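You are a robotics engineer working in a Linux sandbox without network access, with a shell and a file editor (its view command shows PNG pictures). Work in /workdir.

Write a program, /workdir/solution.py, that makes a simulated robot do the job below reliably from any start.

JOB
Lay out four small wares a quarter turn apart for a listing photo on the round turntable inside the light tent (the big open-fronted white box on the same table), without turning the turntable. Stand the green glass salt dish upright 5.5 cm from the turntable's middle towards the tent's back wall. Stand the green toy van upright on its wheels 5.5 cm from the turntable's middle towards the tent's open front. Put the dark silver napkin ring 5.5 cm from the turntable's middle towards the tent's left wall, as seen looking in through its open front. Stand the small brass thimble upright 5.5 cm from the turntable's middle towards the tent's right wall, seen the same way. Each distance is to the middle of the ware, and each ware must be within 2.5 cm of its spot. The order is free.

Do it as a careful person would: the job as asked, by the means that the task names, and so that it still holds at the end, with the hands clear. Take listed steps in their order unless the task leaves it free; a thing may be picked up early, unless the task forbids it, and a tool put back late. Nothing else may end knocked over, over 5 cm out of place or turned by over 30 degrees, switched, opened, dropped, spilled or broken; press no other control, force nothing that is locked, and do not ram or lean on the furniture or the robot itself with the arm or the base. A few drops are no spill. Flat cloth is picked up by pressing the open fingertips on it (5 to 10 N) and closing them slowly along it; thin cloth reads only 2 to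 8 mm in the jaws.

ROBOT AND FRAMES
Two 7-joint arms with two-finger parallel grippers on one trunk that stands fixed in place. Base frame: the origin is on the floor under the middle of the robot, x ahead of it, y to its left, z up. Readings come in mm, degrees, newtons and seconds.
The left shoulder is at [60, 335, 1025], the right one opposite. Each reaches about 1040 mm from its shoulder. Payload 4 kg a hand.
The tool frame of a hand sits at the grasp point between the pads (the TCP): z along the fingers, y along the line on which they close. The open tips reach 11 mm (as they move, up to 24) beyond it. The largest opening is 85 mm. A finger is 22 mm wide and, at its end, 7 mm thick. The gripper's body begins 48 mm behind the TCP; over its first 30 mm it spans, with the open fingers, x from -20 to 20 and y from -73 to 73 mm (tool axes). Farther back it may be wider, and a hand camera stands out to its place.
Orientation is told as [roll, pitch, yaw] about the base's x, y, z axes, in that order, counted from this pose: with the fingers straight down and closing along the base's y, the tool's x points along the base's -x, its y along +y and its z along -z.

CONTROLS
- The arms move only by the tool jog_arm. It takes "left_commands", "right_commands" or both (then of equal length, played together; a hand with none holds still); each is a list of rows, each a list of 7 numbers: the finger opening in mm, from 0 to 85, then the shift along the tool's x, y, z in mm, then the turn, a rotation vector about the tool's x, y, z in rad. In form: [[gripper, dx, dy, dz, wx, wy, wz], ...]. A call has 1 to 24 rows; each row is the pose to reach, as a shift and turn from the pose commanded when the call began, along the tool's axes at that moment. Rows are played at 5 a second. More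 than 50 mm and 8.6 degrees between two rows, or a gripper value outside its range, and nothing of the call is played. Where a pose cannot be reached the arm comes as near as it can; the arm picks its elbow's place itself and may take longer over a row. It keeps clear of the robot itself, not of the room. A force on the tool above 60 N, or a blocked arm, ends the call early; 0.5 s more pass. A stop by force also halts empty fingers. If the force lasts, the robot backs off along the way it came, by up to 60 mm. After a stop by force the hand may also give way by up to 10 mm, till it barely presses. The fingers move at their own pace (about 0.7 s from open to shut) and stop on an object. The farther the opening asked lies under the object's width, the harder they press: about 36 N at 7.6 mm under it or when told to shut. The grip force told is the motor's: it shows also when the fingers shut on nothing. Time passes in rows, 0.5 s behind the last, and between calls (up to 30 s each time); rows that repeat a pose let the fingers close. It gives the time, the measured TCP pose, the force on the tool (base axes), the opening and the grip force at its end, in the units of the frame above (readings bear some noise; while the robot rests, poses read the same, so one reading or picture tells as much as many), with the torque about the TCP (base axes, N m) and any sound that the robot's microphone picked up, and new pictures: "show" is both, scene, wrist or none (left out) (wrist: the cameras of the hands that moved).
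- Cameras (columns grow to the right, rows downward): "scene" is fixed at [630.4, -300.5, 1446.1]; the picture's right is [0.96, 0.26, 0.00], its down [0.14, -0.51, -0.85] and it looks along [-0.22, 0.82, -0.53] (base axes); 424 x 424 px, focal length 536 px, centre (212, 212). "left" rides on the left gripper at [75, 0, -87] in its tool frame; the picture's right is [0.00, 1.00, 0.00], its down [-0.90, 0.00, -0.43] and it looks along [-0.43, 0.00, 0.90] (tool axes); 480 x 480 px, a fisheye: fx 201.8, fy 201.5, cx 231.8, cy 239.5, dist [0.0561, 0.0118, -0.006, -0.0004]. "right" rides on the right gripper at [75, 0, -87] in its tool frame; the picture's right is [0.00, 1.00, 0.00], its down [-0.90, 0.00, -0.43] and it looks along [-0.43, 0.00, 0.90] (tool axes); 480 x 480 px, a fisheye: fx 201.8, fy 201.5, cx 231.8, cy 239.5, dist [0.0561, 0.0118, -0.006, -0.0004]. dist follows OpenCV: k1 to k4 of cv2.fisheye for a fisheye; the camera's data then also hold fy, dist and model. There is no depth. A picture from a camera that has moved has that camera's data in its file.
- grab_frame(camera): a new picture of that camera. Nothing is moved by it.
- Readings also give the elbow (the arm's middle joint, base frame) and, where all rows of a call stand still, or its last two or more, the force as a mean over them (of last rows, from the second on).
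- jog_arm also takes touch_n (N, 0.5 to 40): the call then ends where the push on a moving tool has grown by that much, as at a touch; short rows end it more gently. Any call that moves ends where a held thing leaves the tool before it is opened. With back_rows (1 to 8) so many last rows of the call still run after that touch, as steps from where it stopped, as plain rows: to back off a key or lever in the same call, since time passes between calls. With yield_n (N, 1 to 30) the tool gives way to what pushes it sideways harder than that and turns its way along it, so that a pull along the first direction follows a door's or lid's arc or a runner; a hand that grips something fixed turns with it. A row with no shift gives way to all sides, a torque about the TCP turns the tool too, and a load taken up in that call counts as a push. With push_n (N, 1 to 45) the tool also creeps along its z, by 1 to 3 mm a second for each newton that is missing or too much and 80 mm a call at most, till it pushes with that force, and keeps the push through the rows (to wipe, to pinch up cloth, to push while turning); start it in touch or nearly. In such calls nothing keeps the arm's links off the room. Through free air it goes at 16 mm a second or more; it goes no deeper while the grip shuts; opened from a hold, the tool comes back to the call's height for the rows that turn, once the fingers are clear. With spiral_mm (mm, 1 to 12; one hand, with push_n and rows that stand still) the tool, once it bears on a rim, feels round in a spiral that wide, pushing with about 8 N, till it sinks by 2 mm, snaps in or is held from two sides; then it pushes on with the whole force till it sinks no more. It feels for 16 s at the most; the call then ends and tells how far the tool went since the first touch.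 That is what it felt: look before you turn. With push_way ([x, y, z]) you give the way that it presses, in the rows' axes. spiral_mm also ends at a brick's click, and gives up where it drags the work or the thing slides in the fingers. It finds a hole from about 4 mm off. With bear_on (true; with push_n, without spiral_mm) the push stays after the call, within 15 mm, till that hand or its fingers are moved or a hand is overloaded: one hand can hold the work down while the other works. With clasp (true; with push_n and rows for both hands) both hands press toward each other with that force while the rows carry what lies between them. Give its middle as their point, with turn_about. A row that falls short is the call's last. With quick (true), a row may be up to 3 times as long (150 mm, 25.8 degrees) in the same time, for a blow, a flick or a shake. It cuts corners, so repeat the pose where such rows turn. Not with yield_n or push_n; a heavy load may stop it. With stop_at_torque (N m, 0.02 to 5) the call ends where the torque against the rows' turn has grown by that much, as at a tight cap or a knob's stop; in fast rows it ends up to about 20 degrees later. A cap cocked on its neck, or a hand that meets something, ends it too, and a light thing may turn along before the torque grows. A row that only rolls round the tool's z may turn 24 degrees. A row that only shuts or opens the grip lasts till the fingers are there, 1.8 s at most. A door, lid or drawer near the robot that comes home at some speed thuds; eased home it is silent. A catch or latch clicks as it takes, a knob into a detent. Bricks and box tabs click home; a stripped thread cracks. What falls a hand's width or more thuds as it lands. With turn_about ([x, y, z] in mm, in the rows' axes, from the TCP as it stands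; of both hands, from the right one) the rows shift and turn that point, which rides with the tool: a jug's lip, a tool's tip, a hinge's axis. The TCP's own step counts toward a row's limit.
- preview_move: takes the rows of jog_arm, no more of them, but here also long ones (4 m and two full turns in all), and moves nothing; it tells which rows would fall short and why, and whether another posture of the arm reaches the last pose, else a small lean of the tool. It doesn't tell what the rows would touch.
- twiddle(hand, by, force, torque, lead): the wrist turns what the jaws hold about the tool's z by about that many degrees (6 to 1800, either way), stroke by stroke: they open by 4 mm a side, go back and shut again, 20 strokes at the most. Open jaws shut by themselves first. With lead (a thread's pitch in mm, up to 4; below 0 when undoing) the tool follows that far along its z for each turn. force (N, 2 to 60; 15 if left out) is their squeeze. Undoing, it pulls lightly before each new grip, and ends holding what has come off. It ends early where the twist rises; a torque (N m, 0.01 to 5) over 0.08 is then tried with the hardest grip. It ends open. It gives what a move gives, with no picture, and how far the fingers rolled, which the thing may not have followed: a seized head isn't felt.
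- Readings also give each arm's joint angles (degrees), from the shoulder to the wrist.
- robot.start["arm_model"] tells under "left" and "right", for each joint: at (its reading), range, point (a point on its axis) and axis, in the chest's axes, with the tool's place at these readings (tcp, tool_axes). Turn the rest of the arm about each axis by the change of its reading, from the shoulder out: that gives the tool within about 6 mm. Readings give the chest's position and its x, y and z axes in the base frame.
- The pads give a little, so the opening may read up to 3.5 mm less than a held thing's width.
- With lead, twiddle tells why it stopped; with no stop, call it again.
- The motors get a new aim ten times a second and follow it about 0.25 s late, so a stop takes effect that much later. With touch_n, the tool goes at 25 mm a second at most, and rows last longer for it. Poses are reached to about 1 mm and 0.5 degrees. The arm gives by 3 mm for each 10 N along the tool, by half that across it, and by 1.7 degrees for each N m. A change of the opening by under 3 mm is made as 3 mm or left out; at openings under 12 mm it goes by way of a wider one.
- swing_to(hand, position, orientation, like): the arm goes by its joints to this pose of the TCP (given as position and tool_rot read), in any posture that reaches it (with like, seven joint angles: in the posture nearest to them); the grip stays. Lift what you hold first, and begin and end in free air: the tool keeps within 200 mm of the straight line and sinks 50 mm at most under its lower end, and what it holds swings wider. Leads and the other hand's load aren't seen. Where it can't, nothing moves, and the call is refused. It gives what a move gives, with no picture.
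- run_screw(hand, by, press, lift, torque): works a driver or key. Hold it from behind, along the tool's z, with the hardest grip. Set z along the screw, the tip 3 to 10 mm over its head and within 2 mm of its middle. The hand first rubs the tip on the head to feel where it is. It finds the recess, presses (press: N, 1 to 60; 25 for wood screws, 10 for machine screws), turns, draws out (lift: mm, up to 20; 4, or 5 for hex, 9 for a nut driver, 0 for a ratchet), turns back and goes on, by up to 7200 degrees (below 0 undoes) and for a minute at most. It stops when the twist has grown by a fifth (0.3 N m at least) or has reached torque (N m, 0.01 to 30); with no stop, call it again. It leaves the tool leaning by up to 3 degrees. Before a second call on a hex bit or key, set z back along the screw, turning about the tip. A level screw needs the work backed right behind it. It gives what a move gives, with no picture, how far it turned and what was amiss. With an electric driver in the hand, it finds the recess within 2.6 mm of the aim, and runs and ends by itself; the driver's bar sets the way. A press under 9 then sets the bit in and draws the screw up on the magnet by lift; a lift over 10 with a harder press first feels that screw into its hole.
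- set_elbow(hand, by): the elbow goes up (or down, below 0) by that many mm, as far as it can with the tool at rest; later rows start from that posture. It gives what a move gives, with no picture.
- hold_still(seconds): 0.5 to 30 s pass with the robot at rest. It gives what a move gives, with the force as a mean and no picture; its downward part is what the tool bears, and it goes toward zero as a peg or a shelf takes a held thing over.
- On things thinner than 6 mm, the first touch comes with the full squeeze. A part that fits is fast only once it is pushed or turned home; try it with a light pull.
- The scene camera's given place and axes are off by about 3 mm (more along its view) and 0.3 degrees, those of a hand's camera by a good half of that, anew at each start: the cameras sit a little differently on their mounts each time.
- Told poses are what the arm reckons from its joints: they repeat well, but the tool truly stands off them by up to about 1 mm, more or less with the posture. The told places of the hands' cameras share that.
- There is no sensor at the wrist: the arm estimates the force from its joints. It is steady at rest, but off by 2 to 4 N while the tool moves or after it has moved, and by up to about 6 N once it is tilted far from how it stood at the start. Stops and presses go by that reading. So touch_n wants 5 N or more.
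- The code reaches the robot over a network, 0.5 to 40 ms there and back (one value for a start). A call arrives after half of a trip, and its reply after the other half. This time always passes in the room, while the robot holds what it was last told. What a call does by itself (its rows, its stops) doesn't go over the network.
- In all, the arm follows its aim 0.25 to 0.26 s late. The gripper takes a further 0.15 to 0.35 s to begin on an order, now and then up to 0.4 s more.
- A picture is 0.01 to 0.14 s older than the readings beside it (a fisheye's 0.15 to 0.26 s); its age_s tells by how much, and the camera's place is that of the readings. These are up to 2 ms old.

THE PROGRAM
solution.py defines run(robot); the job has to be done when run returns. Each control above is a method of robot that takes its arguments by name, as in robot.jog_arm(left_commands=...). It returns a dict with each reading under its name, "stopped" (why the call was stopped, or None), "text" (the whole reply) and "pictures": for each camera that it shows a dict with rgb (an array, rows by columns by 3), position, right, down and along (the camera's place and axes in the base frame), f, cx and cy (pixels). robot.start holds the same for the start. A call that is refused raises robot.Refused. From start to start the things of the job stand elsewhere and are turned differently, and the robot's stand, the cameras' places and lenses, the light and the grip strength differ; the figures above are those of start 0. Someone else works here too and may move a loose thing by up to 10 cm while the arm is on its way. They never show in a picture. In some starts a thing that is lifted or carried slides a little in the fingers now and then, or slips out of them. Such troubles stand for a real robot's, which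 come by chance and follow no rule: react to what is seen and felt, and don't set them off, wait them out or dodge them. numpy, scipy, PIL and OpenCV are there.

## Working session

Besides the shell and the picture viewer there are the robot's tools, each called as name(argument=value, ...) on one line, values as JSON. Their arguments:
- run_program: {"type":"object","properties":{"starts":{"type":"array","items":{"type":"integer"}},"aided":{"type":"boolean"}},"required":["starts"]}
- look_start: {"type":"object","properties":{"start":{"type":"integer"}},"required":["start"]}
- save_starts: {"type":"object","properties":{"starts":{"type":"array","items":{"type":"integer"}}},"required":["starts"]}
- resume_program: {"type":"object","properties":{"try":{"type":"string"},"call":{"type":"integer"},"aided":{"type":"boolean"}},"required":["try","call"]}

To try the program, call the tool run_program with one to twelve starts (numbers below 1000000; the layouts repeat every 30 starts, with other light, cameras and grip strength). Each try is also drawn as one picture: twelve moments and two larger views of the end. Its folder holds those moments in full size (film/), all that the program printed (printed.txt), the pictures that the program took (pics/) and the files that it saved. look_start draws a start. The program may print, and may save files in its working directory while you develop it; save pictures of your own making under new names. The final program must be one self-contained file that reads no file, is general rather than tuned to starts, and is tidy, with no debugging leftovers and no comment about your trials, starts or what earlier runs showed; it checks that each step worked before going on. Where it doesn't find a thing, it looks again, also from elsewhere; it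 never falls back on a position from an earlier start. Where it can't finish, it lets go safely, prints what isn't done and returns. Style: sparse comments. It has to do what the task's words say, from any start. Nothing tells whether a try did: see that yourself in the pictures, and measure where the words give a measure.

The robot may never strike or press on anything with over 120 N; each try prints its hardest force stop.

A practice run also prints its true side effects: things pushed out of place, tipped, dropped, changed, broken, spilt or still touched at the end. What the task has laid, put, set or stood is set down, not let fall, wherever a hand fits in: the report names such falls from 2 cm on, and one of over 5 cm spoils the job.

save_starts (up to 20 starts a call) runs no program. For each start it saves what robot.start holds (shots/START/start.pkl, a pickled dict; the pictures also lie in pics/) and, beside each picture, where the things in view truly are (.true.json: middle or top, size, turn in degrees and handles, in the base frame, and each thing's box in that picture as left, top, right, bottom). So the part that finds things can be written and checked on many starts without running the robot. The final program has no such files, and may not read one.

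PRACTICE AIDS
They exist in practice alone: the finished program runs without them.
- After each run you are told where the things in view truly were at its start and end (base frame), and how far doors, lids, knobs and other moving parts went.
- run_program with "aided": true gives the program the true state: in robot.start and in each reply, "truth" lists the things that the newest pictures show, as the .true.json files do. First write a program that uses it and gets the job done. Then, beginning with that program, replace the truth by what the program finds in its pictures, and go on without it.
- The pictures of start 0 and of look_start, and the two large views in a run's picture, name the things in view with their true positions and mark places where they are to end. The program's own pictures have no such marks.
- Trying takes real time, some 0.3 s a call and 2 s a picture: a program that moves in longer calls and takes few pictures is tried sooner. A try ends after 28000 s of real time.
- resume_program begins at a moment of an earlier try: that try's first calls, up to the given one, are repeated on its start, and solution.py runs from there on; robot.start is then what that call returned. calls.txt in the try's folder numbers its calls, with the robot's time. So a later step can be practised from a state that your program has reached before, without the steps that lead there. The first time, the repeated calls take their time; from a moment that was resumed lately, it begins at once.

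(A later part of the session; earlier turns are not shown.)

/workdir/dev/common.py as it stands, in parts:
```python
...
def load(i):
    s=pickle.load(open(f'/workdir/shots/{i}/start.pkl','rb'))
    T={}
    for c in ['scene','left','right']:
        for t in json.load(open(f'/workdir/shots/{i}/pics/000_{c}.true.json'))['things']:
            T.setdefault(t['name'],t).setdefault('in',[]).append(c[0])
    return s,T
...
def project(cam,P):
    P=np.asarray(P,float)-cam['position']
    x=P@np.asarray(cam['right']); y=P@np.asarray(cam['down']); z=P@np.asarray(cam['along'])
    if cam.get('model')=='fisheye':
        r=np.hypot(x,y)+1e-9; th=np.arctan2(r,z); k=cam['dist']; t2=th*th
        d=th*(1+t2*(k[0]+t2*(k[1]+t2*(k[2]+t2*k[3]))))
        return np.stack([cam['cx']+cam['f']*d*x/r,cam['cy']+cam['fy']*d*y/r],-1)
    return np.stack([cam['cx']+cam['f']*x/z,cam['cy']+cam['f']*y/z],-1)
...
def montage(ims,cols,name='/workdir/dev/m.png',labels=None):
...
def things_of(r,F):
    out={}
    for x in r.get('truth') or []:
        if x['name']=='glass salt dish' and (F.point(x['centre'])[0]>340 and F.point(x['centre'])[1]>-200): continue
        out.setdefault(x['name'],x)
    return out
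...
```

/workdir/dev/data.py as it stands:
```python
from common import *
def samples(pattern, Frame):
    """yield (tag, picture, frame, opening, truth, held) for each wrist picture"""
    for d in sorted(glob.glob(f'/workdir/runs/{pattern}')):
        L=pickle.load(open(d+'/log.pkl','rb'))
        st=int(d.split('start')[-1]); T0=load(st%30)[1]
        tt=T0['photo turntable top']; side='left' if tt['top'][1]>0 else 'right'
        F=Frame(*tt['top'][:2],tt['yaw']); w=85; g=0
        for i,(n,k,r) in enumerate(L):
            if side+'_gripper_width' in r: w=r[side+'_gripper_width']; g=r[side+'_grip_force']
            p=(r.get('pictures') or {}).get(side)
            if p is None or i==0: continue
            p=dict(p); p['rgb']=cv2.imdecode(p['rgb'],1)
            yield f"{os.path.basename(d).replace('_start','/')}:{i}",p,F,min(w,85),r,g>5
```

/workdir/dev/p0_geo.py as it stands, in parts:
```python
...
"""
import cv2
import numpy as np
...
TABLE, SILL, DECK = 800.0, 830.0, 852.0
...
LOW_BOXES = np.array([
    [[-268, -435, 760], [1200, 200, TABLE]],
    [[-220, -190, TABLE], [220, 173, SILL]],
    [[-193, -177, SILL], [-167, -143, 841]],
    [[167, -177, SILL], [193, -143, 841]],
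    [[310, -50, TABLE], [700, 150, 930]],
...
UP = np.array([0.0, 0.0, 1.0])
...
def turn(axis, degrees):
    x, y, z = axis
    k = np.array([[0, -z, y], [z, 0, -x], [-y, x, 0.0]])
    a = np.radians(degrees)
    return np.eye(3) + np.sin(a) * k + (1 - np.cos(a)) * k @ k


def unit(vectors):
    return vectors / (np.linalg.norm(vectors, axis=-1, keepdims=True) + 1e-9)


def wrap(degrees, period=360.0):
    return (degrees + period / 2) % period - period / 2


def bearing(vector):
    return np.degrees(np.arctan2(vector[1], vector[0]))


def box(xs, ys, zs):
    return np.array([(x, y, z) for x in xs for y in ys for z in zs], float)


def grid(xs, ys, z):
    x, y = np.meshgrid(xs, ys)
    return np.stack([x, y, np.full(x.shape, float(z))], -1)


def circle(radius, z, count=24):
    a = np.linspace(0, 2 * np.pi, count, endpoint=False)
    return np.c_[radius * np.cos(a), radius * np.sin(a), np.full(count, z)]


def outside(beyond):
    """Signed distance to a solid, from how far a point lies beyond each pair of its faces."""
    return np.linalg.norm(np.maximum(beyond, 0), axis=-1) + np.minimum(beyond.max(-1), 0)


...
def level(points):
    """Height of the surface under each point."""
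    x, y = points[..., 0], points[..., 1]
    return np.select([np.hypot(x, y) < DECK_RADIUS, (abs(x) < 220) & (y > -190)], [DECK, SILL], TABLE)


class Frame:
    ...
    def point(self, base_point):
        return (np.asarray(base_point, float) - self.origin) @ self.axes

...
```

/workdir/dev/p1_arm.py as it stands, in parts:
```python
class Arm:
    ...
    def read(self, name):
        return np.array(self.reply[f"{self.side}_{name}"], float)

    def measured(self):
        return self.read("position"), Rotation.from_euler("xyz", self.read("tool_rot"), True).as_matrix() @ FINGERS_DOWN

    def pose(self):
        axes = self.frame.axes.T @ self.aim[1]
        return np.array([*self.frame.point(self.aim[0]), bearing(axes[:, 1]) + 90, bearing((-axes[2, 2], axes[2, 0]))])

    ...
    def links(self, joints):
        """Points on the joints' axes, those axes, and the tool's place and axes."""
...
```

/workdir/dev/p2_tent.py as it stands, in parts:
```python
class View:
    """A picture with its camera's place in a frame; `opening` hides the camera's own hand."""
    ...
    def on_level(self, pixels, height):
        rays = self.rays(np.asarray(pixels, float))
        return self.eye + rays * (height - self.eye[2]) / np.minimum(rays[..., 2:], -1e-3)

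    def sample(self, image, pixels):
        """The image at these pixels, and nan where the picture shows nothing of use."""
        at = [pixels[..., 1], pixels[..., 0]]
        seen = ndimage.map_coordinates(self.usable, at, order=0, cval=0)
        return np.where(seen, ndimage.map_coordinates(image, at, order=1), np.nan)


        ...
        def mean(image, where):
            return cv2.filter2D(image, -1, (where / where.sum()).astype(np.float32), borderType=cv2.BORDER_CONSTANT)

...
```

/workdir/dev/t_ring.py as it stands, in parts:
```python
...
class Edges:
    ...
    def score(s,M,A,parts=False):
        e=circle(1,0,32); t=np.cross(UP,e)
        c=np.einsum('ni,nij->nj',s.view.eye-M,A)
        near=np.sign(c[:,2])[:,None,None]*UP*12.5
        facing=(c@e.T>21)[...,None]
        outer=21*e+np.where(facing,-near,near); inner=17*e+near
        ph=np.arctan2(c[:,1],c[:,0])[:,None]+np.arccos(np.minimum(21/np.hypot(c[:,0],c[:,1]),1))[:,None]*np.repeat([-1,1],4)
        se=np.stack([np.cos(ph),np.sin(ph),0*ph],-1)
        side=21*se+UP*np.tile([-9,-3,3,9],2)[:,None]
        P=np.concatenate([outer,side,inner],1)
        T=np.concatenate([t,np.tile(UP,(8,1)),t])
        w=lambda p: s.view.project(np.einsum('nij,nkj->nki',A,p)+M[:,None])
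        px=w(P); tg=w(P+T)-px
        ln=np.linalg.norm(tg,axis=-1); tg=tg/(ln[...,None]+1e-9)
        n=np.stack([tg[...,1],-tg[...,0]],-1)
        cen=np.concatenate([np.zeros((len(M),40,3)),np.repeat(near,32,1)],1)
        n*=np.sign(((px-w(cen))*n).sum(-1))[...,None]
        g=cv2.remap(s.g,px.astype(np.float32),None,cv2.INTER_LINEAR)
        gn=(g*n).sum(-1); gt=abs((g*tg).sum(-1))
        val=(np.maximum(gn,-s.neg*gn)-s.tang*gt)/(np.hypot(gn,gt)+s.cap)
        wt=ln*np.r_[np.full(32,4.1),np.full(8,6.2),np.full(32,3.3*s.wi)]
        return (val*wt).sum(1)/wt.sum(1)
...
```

View /workdir/dev/m.png

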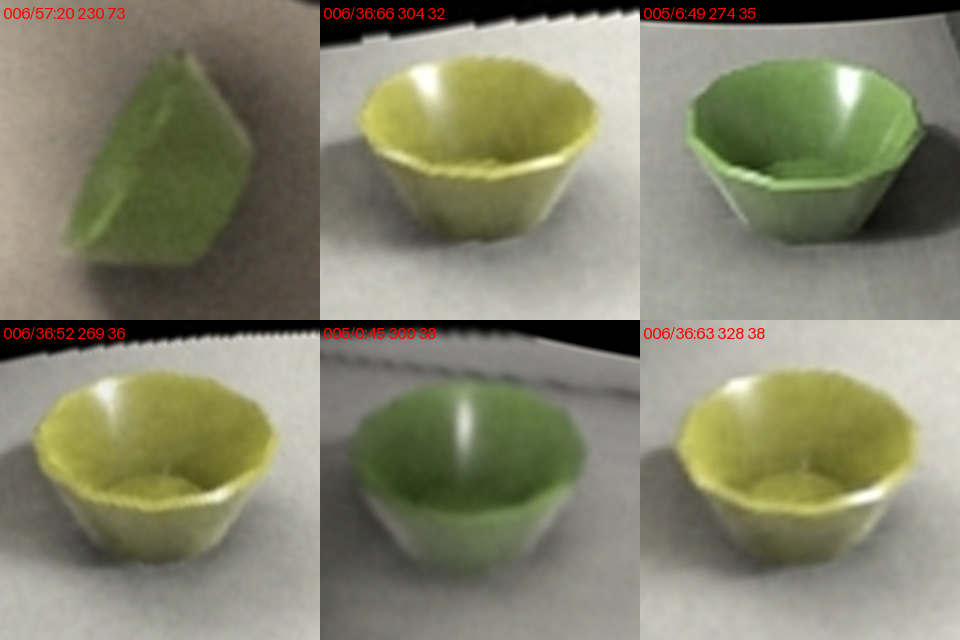

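```bash
cd /workdir/dev; cat > p3_ware.py <<'E'


class Ware:
    """A ware's shape about its own middle, how it is gripped, its spot, and where it was last seen."""

    def __init__(self, name, spot, hull, hues, tips, grip, depth, leans, skin=None):
        self.name, self.spot, self.hull, self.hues = name, np.array(spot, float), hull, hues
        self.grip, self.depth, self.leans = grip, depth, leans
        self.is_round = skin is None
        self.skin = hull if skin is None else skin
        self.postures = [np.eye(3)] + [turn(axis, angle) for axis, angle in tips]
        self.half = abs(hull).max(0)
        self.middle, self.axes = None, np.eye(3)

    def corners(self):
        return self.hull @ self.axes.T + self.middle

    def height(self, axes):
        """Of the middle over the surface that the ware lies on."""
        return -(self.hull @ axes[2]).min()

    def gap(self, points):
        local = (points - self.middle) @ self.axes
        if not self.is_round:
            return outside(abs(local) - self.half)
        return outside(np.stack([np.hypot(local[..., 0], local[..., 1]), abs(local[..., 2])], -1) - self.half[1:])

    def miss(self):
        return np.inf if self.middle is None else np.linalg.norm(self.middle[:2] - self.spot)

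    def in_place(self, within):
        return self.miss() < within and is_upright(self.axes)


def is_upright(axes):
    return axes[2, 2] > np.cos(np.radians(8))


def make_wares():
    """From the back of the turntable to its front, so that the hand never reaches over a placed ware."""
    x, y = (1, 0, 0), (0, 1, 0)
    dish = np.vstack([circle(30, 13), circle(15.5, -14)])
    ring = np.vstack([circle(21, 12.5), circle(21, -12.5)])
    thimble = np.vstack([circle(10.5, -12), circle(8.6, 6), circle(3.5, 11.5)])
    van = box((-46, -23, 0, 23, 46), (-18.5, 18.5), (-17, 17))
    paint = np.vstack([box((-43.5, 44.5), (-15.3, 15.3), (-8, 0)), box((-41, 23), (-15.3, 15.3), (16,))])
    return [
        Ware("glass salt dish", (0, 55), dish, (-37, -11), [(y, 68), (y, 180)], 12.5, 15, (30, 35)),
        Ware("silver napkin ring", (-55, 0), ring, None, [(y, 90)], 4, 9, (20, 15, 25, 30)),
        Ware("brass thimble", (55, 0), thimble, (8, 31), [(y, 96), (y, 180)], 3, 8, (20, 15, 25, 30)),
        Ware("toy van", (0, -55), van, (-80, -38), [(x, 90), (x, -90), (x, 180), (y, 90), (y, -90)], 4, 13,
             (15, 20, 10, 5), skin=paint),
    ]
E
cat > p4_see.py <<'E'


class Patch:
    """A coloured patch in a picture, as its reach in all directions round the ray through its middle."""

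    WAYS = circle(1, 0)[:, :2]
    SPREAD = np.zeros((1, 3))

    def __init__(self, view, ware, mask, hidden):
        edge = np.argwhere(mask & ~ndimage.binary_erosion(mask))
        rays = view.rays(edge[:, ::-1])
        self.ware, self.eye, self.ray = ware, view.eye, unit(rays.mean(0))
        right = unit(np.cross(view.axes[1], self.ray))
        self.axes = np.array([right, np.cross(self.ray, right), self.ray])
        reach = self.reaches(rays)
        self.reach = reach.max(0) + 0.6 / view.focal[0]
        self.whole = ~hidden[tuple(edge[reach.argmax(0)].T)]

    def reaches(self, rays):
        local = rays @ self.axes.T
        return local[..., :2] / np.maximum(local[..., 2:], 0.1) @ self.WAYS.T

    def match(self, middles, axes):
        rays = self.ware.skin @ axes.transpose(0, 2, 1) + (middles - self.eye)[:, None]
        errors = (self.reaches(rays).max(1) - self.reach) * 200
        errors = np.where(self.whole, errors, np.minimum(errors, 0))
        return 1 - np.log1p(errors ** 2 / 2).sum(1) / self.whole.sum() / 2.5


class Blot:
    """A dark place in a picture, where the edges of a grey tube are looked for."""

    SPREAD = grid(np.arange(-20, 21, 2.5), np.arange(-20, 21, 2.5), 0).reshape(-1, 3)

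    def __init__(self, view, ware, point, slopes):
        self.view, self.ware, self.slopes = view, ware, slopes
        self.eye, self.ray = view.eye, unit(point - view.eye)

    def match(self, middles, axes):
        radius, half = self.ware.half[1:]
        eye = np.einsum("ni,nij->nj", self.eye - middles, axes)
        out, end = circle(1, 0, 28), np.sign(eye[:, None, 2:]) * UP * half
        graze = np.arccos(radius / np.maximum(np.hypot(eye[:, :1], eye[:, 1:2]), radius))
        angles = np.arctan2(eye[:, 1:2], eye[:, :1]) + graze * np.repeat((-1, 1), 4)
        flanks = np.dstack([radius * np.cos(angles), radius * np.sin(angles), 0 * angles + np.tile((-9, -3, 3, 9), 2)])
        outline = radius * out + np.where((eye @ out.T > radius)[..., None], -end, end)
        points = np.hstack([outline, flanks, (radius - 4) * out + end])
        inside = np.hstack([0 * outline, 0 * flanks, 0 * out + end])
        along = np.vstack([np.cross(UP, out) * 4.7, np.tile(UP * 6.2, (8, 1)), np.cross(UP, out) * 3.8])
        at, ahead, behind = (self.view.project(p @ axes.transpose(0, 2, 1) + middles[:, None]) @ (1, 1j)
                             for p in (points, points + along / 10, inside))
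        normal = 1j * (ahead - at) * np.sign(((at - behind) * np.conj(1j * (ahead - at))).real)
        slope = cv2.remap(self.slopes, np.float32(at.real), np.float32(at.imag), cv2.INTER_LINEAR) @ (1, 1j)
        rise = slope * np.conj(normal) / (abs(slope) + 0.035)
        agree = np.maximum(rise.real, -0.3 * rise.real) - abs(rise.imag)
        return 1.3 * agree.sum(1) / abs(normal).sum(1)


def colours(view):
    smooth = cv2.GaussianBlur(view.rgb, (0, 0), 0.9)
    white = np.median(smooth[view.usable & (view.light > np.percentile(view.light[view.usable], 70))], 0)
    red, green, blue = np.moveaxis(np.log(smooth * white.mean() / white + 8), 2, 0)
    return np.degrees(np.arctan2(red - green, green - blue)), np.hypot(red - green, green - blue), red - blue


def on_table(points, margin=0):
    return (points[..., :2] > LOW_BOXES[0, 0, :2] + margin).all(-1) & (points[..., :2] < (520, 180)).all(-1)


def patches(view, ware):
    hue, chroma, _ = colours(view)
    known = view.usable
    if ware.hues[0] > 0:  # brass is too like the wooden floor
        ground = view.on_level(np.dstack(np.indices(hue.shape)[::-1]), TABLE)
        known = known & (ground[..., :2] > LOW_BOXES[0, 0, :2] + 5).all(-1)
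    mask = ndimage.binary_opening(known & (chroma > 0.22) & (hue > ware.hues[0]) & (hue < ware.hues[1]))
    labels, _ = ndimage.label(mask)
    areas = np.bincount(labels[mask], minlength=1)
    hidden = ndimage.binary_dilation(~known, iterations=3)
    found = []
    for label in [label for label in np.argsort(-areas)[:4] if areas[label] > 25]:
        part = labels == label
        if not ware.is_round:
            part = np.isin(labels, labels[ndimage.binary_dilation(part, iterations=14) & mask])
        found.append(Patch(view, ware, part, hidden))
    return [patch for patch in found if patch.whole.mean() > 0.45]


def blots(view, ware, on_sill):
    _, chroma, warmth = colours(view)
    image = view.light - cv2.GaussianBlur(warmth, (0, 0), 1.0)
    image = image - 0.7 * cv2.GaussianBlur(image, (0, 0), 2.5)
    slopes = np.dstack([cv2.Sobel(image, -1, 1, 0), cv2.Sobel(image, -1, 0, 1)]) / 8 * view.usable[..., None]
    plane = grid(np.arange(-290, 540, 3.0), np.arange(-460, 200, 3.0), SILL)
    pixels = view.project(plane)
    ground, light = view.on_level(pixels, TABLE), view.sample(view.light, pixels)
    plain = np.isfinite(light) & on_table(ground, 4) & (view.sample(chroma, pixels) < 0.25)
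    for points in (plane, ground):
        plain &= (abs(points[..., 0]) > 224) | (abs(points[..., 1] + 160) > 34)
    light, plain = np.where(plain, light, 0), plain.astype(float)
    around = cv2.GaussianBlur(light, (0, 0), 12) / (cv2.GaussianBlur(plain, (0, 0), 12) + 1e-6)
    dark = cv2.GaussianBlur((around - light) * plain, (0, 0), 4)
    peaks = (dark == ndimage.maximum_filter(dark, 9)) & (dark > 0.03)
    points = list(plane[peaks][np.argsort(-dark[peaks])[:6]])
    points += [np.array([x, -160, SILL + 12]) for x in range(-160, 161, 40) if on_sill]
    return [Blot(view, ware, point, slopes) for point in points]


def climb(clues, middle, axes, freedoms):
    """Shifts (0 to 2) and turns (3 to 5) a pose till it matches the clues best."""
    moves = np.array(list(itertools.product((0, -1, 1), repeat=len(freedoms)))) @ np.eye(6)[list(freedoms)]
    for stride in (4, 2, 1, 0.5):
        for _ in range(8):
            middles = middle + moves[:, :3] * stride
            spins = Rotation.from_rotvec(moves[:, 3:] * stride / clues[0].ware.half.max()).as_matrix() @ axes
            matches = np.mean([clue.match(middles, spins) for clue in clues], 0)
            best = np.argmax(matches - 1e-3 * abs(moves).sum(1))
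            middle, axes = middles[best], spins[best]
            if best == 0:
                break
    return matches[best], middle, axes


def guesses(clue, posture):
    """For each surface that the clue's ray may meet, the pose that matches it best."""
    ware = clue.ware
    turns = np.array([turn(UP, a) @ posture for a in range(0, 360, 360 if ware.is_round and abs(posture[2, 2]) > 0.99 else 20)])
    for floor in (TABLE, SILL, DECK):
        middle = clue.eye + clue.ray * (floor + ware.height(posture) - clue.eye[2]) / min(clue.ray[2], -0.01)
        if on_table(middle, -15) and floor in level(middle + circle(25, 0, 8)):
            middles, spins = np.repeat(middle + clue.SPREAD, len(turns), 0), np.tile(turns, (len(clue.SPREAD), 1, 1))
            matches = clue.match(middles, spins)
            yield matches.max(), middles[matches.argmax()], spins[matches.argmax()]
E
sed -i 's/^import cv2/import itertools\n\nimport cv2/' p0_geo.py
cat > t_see.py <<'E'
import sys,time,collections
for f in ['p0_geo','p2_tent','p3_ware','p4_see']: exec(open(f+'.py').read())
from data import *
W=make_wares(); out=[]
for tag,p,F,op,r,held in samples(sys.argv[1],Frame):
    if held: continue
    v=View(p,F,op); T=things_of(r,F)
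    for i,w in enumerate(W):
        t0=time.time()
        C=patches(v,w) if w.hues else blots(v,w,False)
        fits=[]
        for c in C:
            for m,mid,ax in guesses(c,np.eye(3)):
                if m<0.2 and not w.hues: continue
                cand=[ax]+([] if w.is_round else [turn(UP,180)@ax])
                for a in cand:
                    f=climb([c],mid,a,(0,1) if w.is_round else (0,1,5))
                    if round(f[1][2]-w.height(f[2])) in level(f[1]+circle(6,0,8)): fits.append((*f,getattr(c,'whole',np.ones(1)).mean()))
        t=T.get(w.name); c=F.point(t['centre']) if t else None
        vis=0 if t is None else np.isfinite(v.sample(v.light,v.project(w.hull@(turn(UP,t['yaw'])@F.axes.T).T+c))).mean()
        if t and t['tilt']>3: continue
        out.append((tag,i,c,t and t['yaw']-bearing(F.axes[:,0]),vis,v.eye,fits,time.time()-t0))
pickle.dump(out,open(sys.argv[2],'wb'))
E
cat > t_see2.py <<'E'
import pickle,sys,numpy as np
exec(open('p0_geo.py').read())
O=sum([pickle.load(open(f,'rb')) for f in sys.argv[1:]],[])
for i,nm in enumerate(['dish','ring','thimble','van']):
    S=[o for o in O if o[1]==i]; good=[];bad=[];miss=[]
    for tag,_,c,yaw,vis,eye,fits,dt in S:
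        tr=[f for f in fits if c is not None and np.linalg.norm(f[1]-c)<12]
        fa=[f for f in fits if c is None or np.linalg.norm(f[1]-c)>=12]
        if fa: f=max(fa,key=lambda f:f[0]); bad.append((round(f[0],2),tag,f[1].round().tolist(),None if c is None else c.round().tolist(),round(f[3],1),round(np.linalg.norm(f[1]-eye))))
        if c is not None and vis>0.95 and np.linalg.norm(c-eye)<480:
            if tr:
                f=max(tr,key=lambda f:f[0]); good.append((f[0],np.linalg.norm((f[1]-c)[:2]),abs(wrap(bearing(f[2][:,0])-yaw)) if i==3 else 0,np.linalg.norm(c-eye),tag))
            else: miss.append((tag,c.round().tolist(),round(np.linalg.norm(c-eye))))
    G=np.array([g[:4] for g in good])
    print('==',nm,len(good),'match',np.percentile(G[:,0],[0,2,10,50]).round(2),'err',np.percentile(G[:,1],[50,90,100]).round(1),'yaw',np.percentile(G[:,2],[50,90,100]).round(1),'t',np.mean([o[-1] for o in S]).round(2))
    print(' low',[(g[4],float(round(g[0],2)),round(g[3])) for g in sorted(good)[:5]])
    print(' miss',len(miss),miss[:8])
    for b in sorted(bad,key=lambda b:-b[0])[:5]: print('  false',*b)
E
export OMP_NUM_THREADS=1 OPENBLAS_NUM_THREADS=1; python t_see.py '006_start[34]*' a.pkl & python t_see.py '006_start[56]*' b.pkl; wait; python t_see2.py a.pkl b.pkl
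```

```text
== dish 111 match [0.76 0.83 0.9  0.95] err [2.  4.3 6.6] yaw [0. 0. 0.] t 0.02
 low [('006/54:79', 0.76, 192), ('006/54:18', 0.8, 166), ('006/54:45', 0.83, 193), ('006/62:79', 0.85, 191), ('006/54:61', 0.86, 193)]
 miss 0 []
  false 0.88 006/40:84 [-1.0, 97.0, 844.0] [1.0, 62.0, 866.0] 1.0 469
  false 0.72 006/40:78 [7.0, 95.0, 844.0] [1.0, 62.0, 866.0] 1.0 380
  false -1.17 006/39:83 [71.0, -241.0, 814.0] [0.0, 58.0, 866.0] 1.0 161
== ring 108 match [0.54 0.56 0.63 0.74] err [2.4 4.7 6.3] yaw [0. 0. 0.] t 0.13
 low [('006/54:79', 0.54, 191), ('006/39:33', 0.55, 209), ('006/62:79', 0.56, 191), ('006/54:35', 0.57, 165), ('006/39:93', 0.58, 191)]
 miss 0 []
  false 0.29 006/40:43 [-37.0, -21.0, 864.0] [-54.0, 6.0, 864.0] 1.0 243
  false 0.27 006/62:52 [327.0, 18.0, 812.0] [-54.0, 2.0, 864.0] 1.0 268
  false 0.26 006/39:33 [259.0, -371.0, 812.0] [42.0, -352.0, 812.0] 1.0 310
  false 0.26 006/69:7 [249.0, -371.0, 812.0] [42.0, -352.0, 812.0] 1.0 417
  false 0.25 006/33:83 [438.0, -203.0, 812.0] [-56.0, 4.0, 864.0] 1.0 531
== thimble 115 match [0.9  0.93 0.95 0.98] err [2.  4.7 6.1] yaw [0. 0. 0.] t 0.06
 low [('006/62:7', 0.9, 477), ('006/39:99', 0.92, 318), ('006/62:91', 0.92, 390), ('006/40:46', 0.93, 164), ('006/39:105', 0.94, 392)]
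 miss 2 [('006/47:9', [261.0, -112.0, 812.0], 465), ('006/47:45', [261.0, -112.0, 812.0], 423)]
  false 0.17 006/54:18 [53.0, -350.0, 812.0] [35.0, -294.0, 812.0] 1.0 212
  false 0.04 006/54:15 [40.0, -360.0, 812.0] [35.0, -294.0, 812.0] 1.0 235
== van 92 match [0.64 0.67 0.79 0.91] err [2.6 3.9 6.4] yaw [  0.7   2.5 180. ] t 0.03
 low [('006/54:35', 0.64, 194), ('006/54:68', 0.65, 161), ('006/54:32', 0.68, 227), ('006/54:3', 0.69, 339), ('006/39:68', 0.74, 160)]
 miss 0 []
  false 0.83 006/69:7 [237.0, -394.0, 817.0] [250.0, -395.0, 817.0] 0.6 412
  false 0.68 006/44:13 [30.0, -234.0, 817.0] [28.0, -252.0, 817.0] 0.5 266
  false 0.65 006/47:9 [187.0, -358.0, 817.0] [171.0, -359.0, 817.0] 0.5 413
  false 0.54 006/69:27 [224.0, -382.0, 817.0] [250.0, -395.0, 817.0] 0.5 285
  false 0.49 006/54:6 [193.0, -383.0, 817.0] [169.0, -397.0, 817.0] 0.6 394
```

```bash
cd /workdir/dev; cat > t_j.py <<'E'
import sys
for f in ['p0_geo','p1_arm']: exec(open(f+'.py').read())
from common import *
class R: pass
for run in sys.argv[1:]:
    d=f'/workdir/runs/{run}'; L=pickle.load(open(d+'/log.pkl','rb'))
    tt=load(int(run.split('start')[-1])%30)[1]['photo turntable top']; side='left' if tt['top'][1]>0 else 'right'
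    F=Frame(*tt['top'][:2],tt['yaw']); r=R(); r.start=L[0][2]; a=Arm(r,side,F)
    print(run,side,a.model['range'].round().tolist(), 'shoulder',a.links(a.model['at'])[0][1].round())
    last=None
    for i,(n,k,rep) in enumerate(L):
        if side+'_position' not in rep: continue
        a.reply=rep; a.aim=a.measured(); j=a.read('joint angles')
        if last is not None and abs(j-last).max()<12: continue
        last=j
        print(i,a.pose().round().astype(int),j.round().astype(int),'elbow',F.point(rep[side+'_elbow']).round().astype(int))
E
python t_j.py 005_start1 006_start54 006_start33
```

```text
005_start1 left [[-175.0, 175.0], [-126.0, 126.0], [-175.0, 175.0], [2.0, 145.0], [-175.0, 175.0], [-117.0, 117.0], [-175.0, 175.0]] shoulder [-216. -651. 1025.]
0 [ -97 -182 1049  225    0] [  -9   27   37   75  -16   83 -135] elbow [-103 -494 1398]
2 [  45 -370 1022   90   20] [ 18   4   9 111  20  55 -64] elbow [-190 -637 1445]
5 [-217 -265  913   30   30] [ 58 -43 102 122  23  36  51] elbow [-484 -580 1337]
9 [-216 -265  831   29   30] [ 67 -48 118 127  33  22  49] elbow [-495 -526 1308]
006_start54 right [[-175.0, 175.0], [-126.0, 126.0], [-175.0, 175.0], [2.0, 145.0], [-175.0, 175.0], [-117.0, 117.0], [-175.0, 175.0]] shoulder [ 175. -652. 1025.]
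0 [  95 -218 1071  -45    0] [ -19   18   24   80   -7   82 -138] elbow [ 116 -529 1423]
1 [  48 -439 1032   90   12] [ -1 -15   4 123  10  63 -44] elbow [ 248 -726 1432]
7 [-120 -317  939   90   30] [ 10  17  -3 118  46  38 -92] elbow [  76 -581 1428]
10 [-120 -317  866   90   30] [  16   26    5  124   61   26 -112] elbow [  14 -562 1404]
13 [ -81 -354  901   75   30] [  19   19    2  124   48   40 -115] elbow [  48 -589 1422]
19 [ -81 -354  830   75   30] [  23   30    8  128   61   29 -133] elbow [ -22 -571 1390]
22 [  -8 -178  882   90   30] [-15  26   2 118  56  16 -80] elbow [  84 -494 1404]
23 [ -8  52 898  90  30] [-37  48 -20  72  39  38 -44] elbow [ 133 -345 1308]
30 [  32 -362  904   30   20] [  -9   17   -9  121   29   52 -125] elbow [ 102 -551 1427]
36 [  32 -362  829   30   20] [  -6   27   -6  126   37   39 -136] elbow [  54 -502 1400]
39 [-64  -5 897  90  20] [-35  50 -28  67  38  54 -45] elbow [ 120 -339 1299]
46 [  32 -299  911   60   20] [-26  17 -20 121  38  42 -96] elbow [ 137 -540 1429]
52 [  32 -299  831   60   20] [ -19   27  -12  127   54   30 -115] elbow [  91 -482 1400]
55 [ 47  -6 897  90  20] [-50  47 -34  76  40  49 -39] elbow [ 202 -352 1317]
62 [  96 -300  927  162   18] [-102   37  -80  118   31   47   35] elbow [ 386 -528 1364]
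63 [ 169 -394  902  -90   15] [-95  62 -99 118  48  90 113] elbow [ 462 -426 1226]
72 [  51 -288  868  150   15] [-82  38 -67 122  45  36   4] elbow [ 332 -458 1360]
73 [ -8 -58 898  90  15] [-45  45 -36  78  39  55 -45] elbow [ 179 -357 1323]
80 [  -8 -131  980   90   25] [-46  27 -37  96  41  46 -55] elbow [ 182 -469 1402]
83 [ -67 -201  958   70   45] [   3   26   -4  111   66   50 -120] elbow [  37 -529 1404]
006_start33 left [[-175.0, 175.0], [-126.0, 126.0], [-175.0, 175.0], [2.0, 145.0], [-175.0, 175.0], [-117.0, 117.0], [-175.0, 175.0]] shoulder [-215. -601. 1025.]
0 [-126 -265 1080  225    0] [ -10    5   23   95   -2   80 -146] elbow [-193 -568 1444]
2 [  47 -442 1032   90   12] [ 17  -2  -7 113  12  66 -73] elbow [-230 -607 1445]
5 [  49 -326 1060   90   25] [ 13   1  -2 109  25  60 -71] elbow [-210 -598 1446]
8 [-133 -251  918  150   30] [   2   19   12  120   34   50 -120] elbow [-112 -504 1422]
14 [-185 -227  901  240   30] [ -18   41   27   87   -4   82 -151] elbow [ -89 -355 1342]
23 [ -28 -233  877  112   30] [  10   23   10  125   52   31 -112] elbow [ -77 -501 1411]
24 [ -1  56 898  90  30] [-30  43 -14  80  38  35 -50] elbow [-144 -324 1332]
31 [  -5 -399  904  150   20] [   9   17  -10  120   24   56 -140] elbow [-112 -527 1427]
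37 [  -4 -399  829  150   20] [  13   27   -7  126   30   43 -148] elbow [ -51 -496 1399]
40 [ -56 -212  881   90   20] [-30  20 -17 124  39  24 -64] elbow [-179 -466 1421]
41 [-56  -2 897  90  20] [-42  40 -24  85  33  43 -41] elbow [-203 -335 1348]
48 [ 204 -418  904   90   20] [  12   30  -31  104   43   56 -112] elbow [ -39 -487 1391]
57 [  66 -247  883   90   20] [-18  26 -28 115  48  38 -88] elbow [-132 -436 1403]
58 [ 54  -2 898  90  20] [-32  46 -30  74  41  52 -54] elbow [-151 -308 1318]
65 [ 112 -299  915   90   15] [-16  26 -36 108  38  50 -86] elbow [-128 -443 1405]
71 [ 113 -298  830   90   15] [-10  34 -28 114  50  38 -98] elbow [ -81 -409 1375]
74 [ -1 -54 899  90  15] [-41  41 -34  85  38  52 -51] elbow [-197 -330 1344]
81 [  -1 -127  980   90   25] [-40  23 -36 102  40  45 -62] elbow [-204 -444 1414]
84 [ -60 -198  957   70   45] [ -86   44  -95  140  108   56 -102] elbow [-407 -396 1333]
87 [  60 -198  951  110   45] [ -26   46  -67  110   84   91 -136] elbow [-125 -319 1322]
90 [  -1 -297 1020   90   30] [ -62   35 -105  120   65   82 -109] elbow [-294 -383 1373]
```

```bash
cd /workdir/dev; cat > t_other.py <<'E'
exec(open('p0_geo.py').read())
from common import *
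import collections
D=collections.defaultdict(list); tents=collections.Counter()
for i in range(30):
    s,T=load(i); tt=T['photo turntable top']; F=Frame(*tt['top'][:2],tt['yaw']); tents[(*tt['top'][:2],tt['yaw'])]+=1
    for c in ['scene','left','right']:
        for t in json.load(open(f'/workdir/shots/{i}/pics/000_{c}.true.json'))['things']:
            p=F.point(t.get('centre') or t.get('top'))
            if p[0]>300 and p[0]<900: D[t['name']].append([*p,*(list(t['size'])+[0])[:3]])
for k,x in D.items(): x=np.array(x); print(k,len(x),x.min(0).round(),x.max(0).round())
print(tents)
E
python t_other.py; cat > t_top.py <<'E'
for f in ['p0_geo','p2_tent']: exec(open(f+'.py').read())
from data import *
ims=[];labs=[]
for tag,p,F,op,r,held in samples('006*',Frame):
    if int(tag.split(':')[1]) in (6,7) or tag in('006/62:49','006/62:52'):
        v=View(p,F,op); px=v.project(grid(np.arange(150,850,2.),np.arange(100,-460,-2.),810)).astype(np.float32)
        ims.append(cv2.remap(p['rgb'],px[...,0],px[...,1],cv2.INTER_CUBIC)); labs.append(tag)
montage(ims,4,labels=labs)
E
python t_top.py
```

```text
Traceback (most recent call last):
  File "/workdir/dev/t_other.py", line 10, in <module>
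    if p[0]>300 and p[0]<900: D[t['name']].append([*p,*(list(t['size'])+[0])[:3]])
                                                             ~^^^^^^^^
KeyError: 'size'
```

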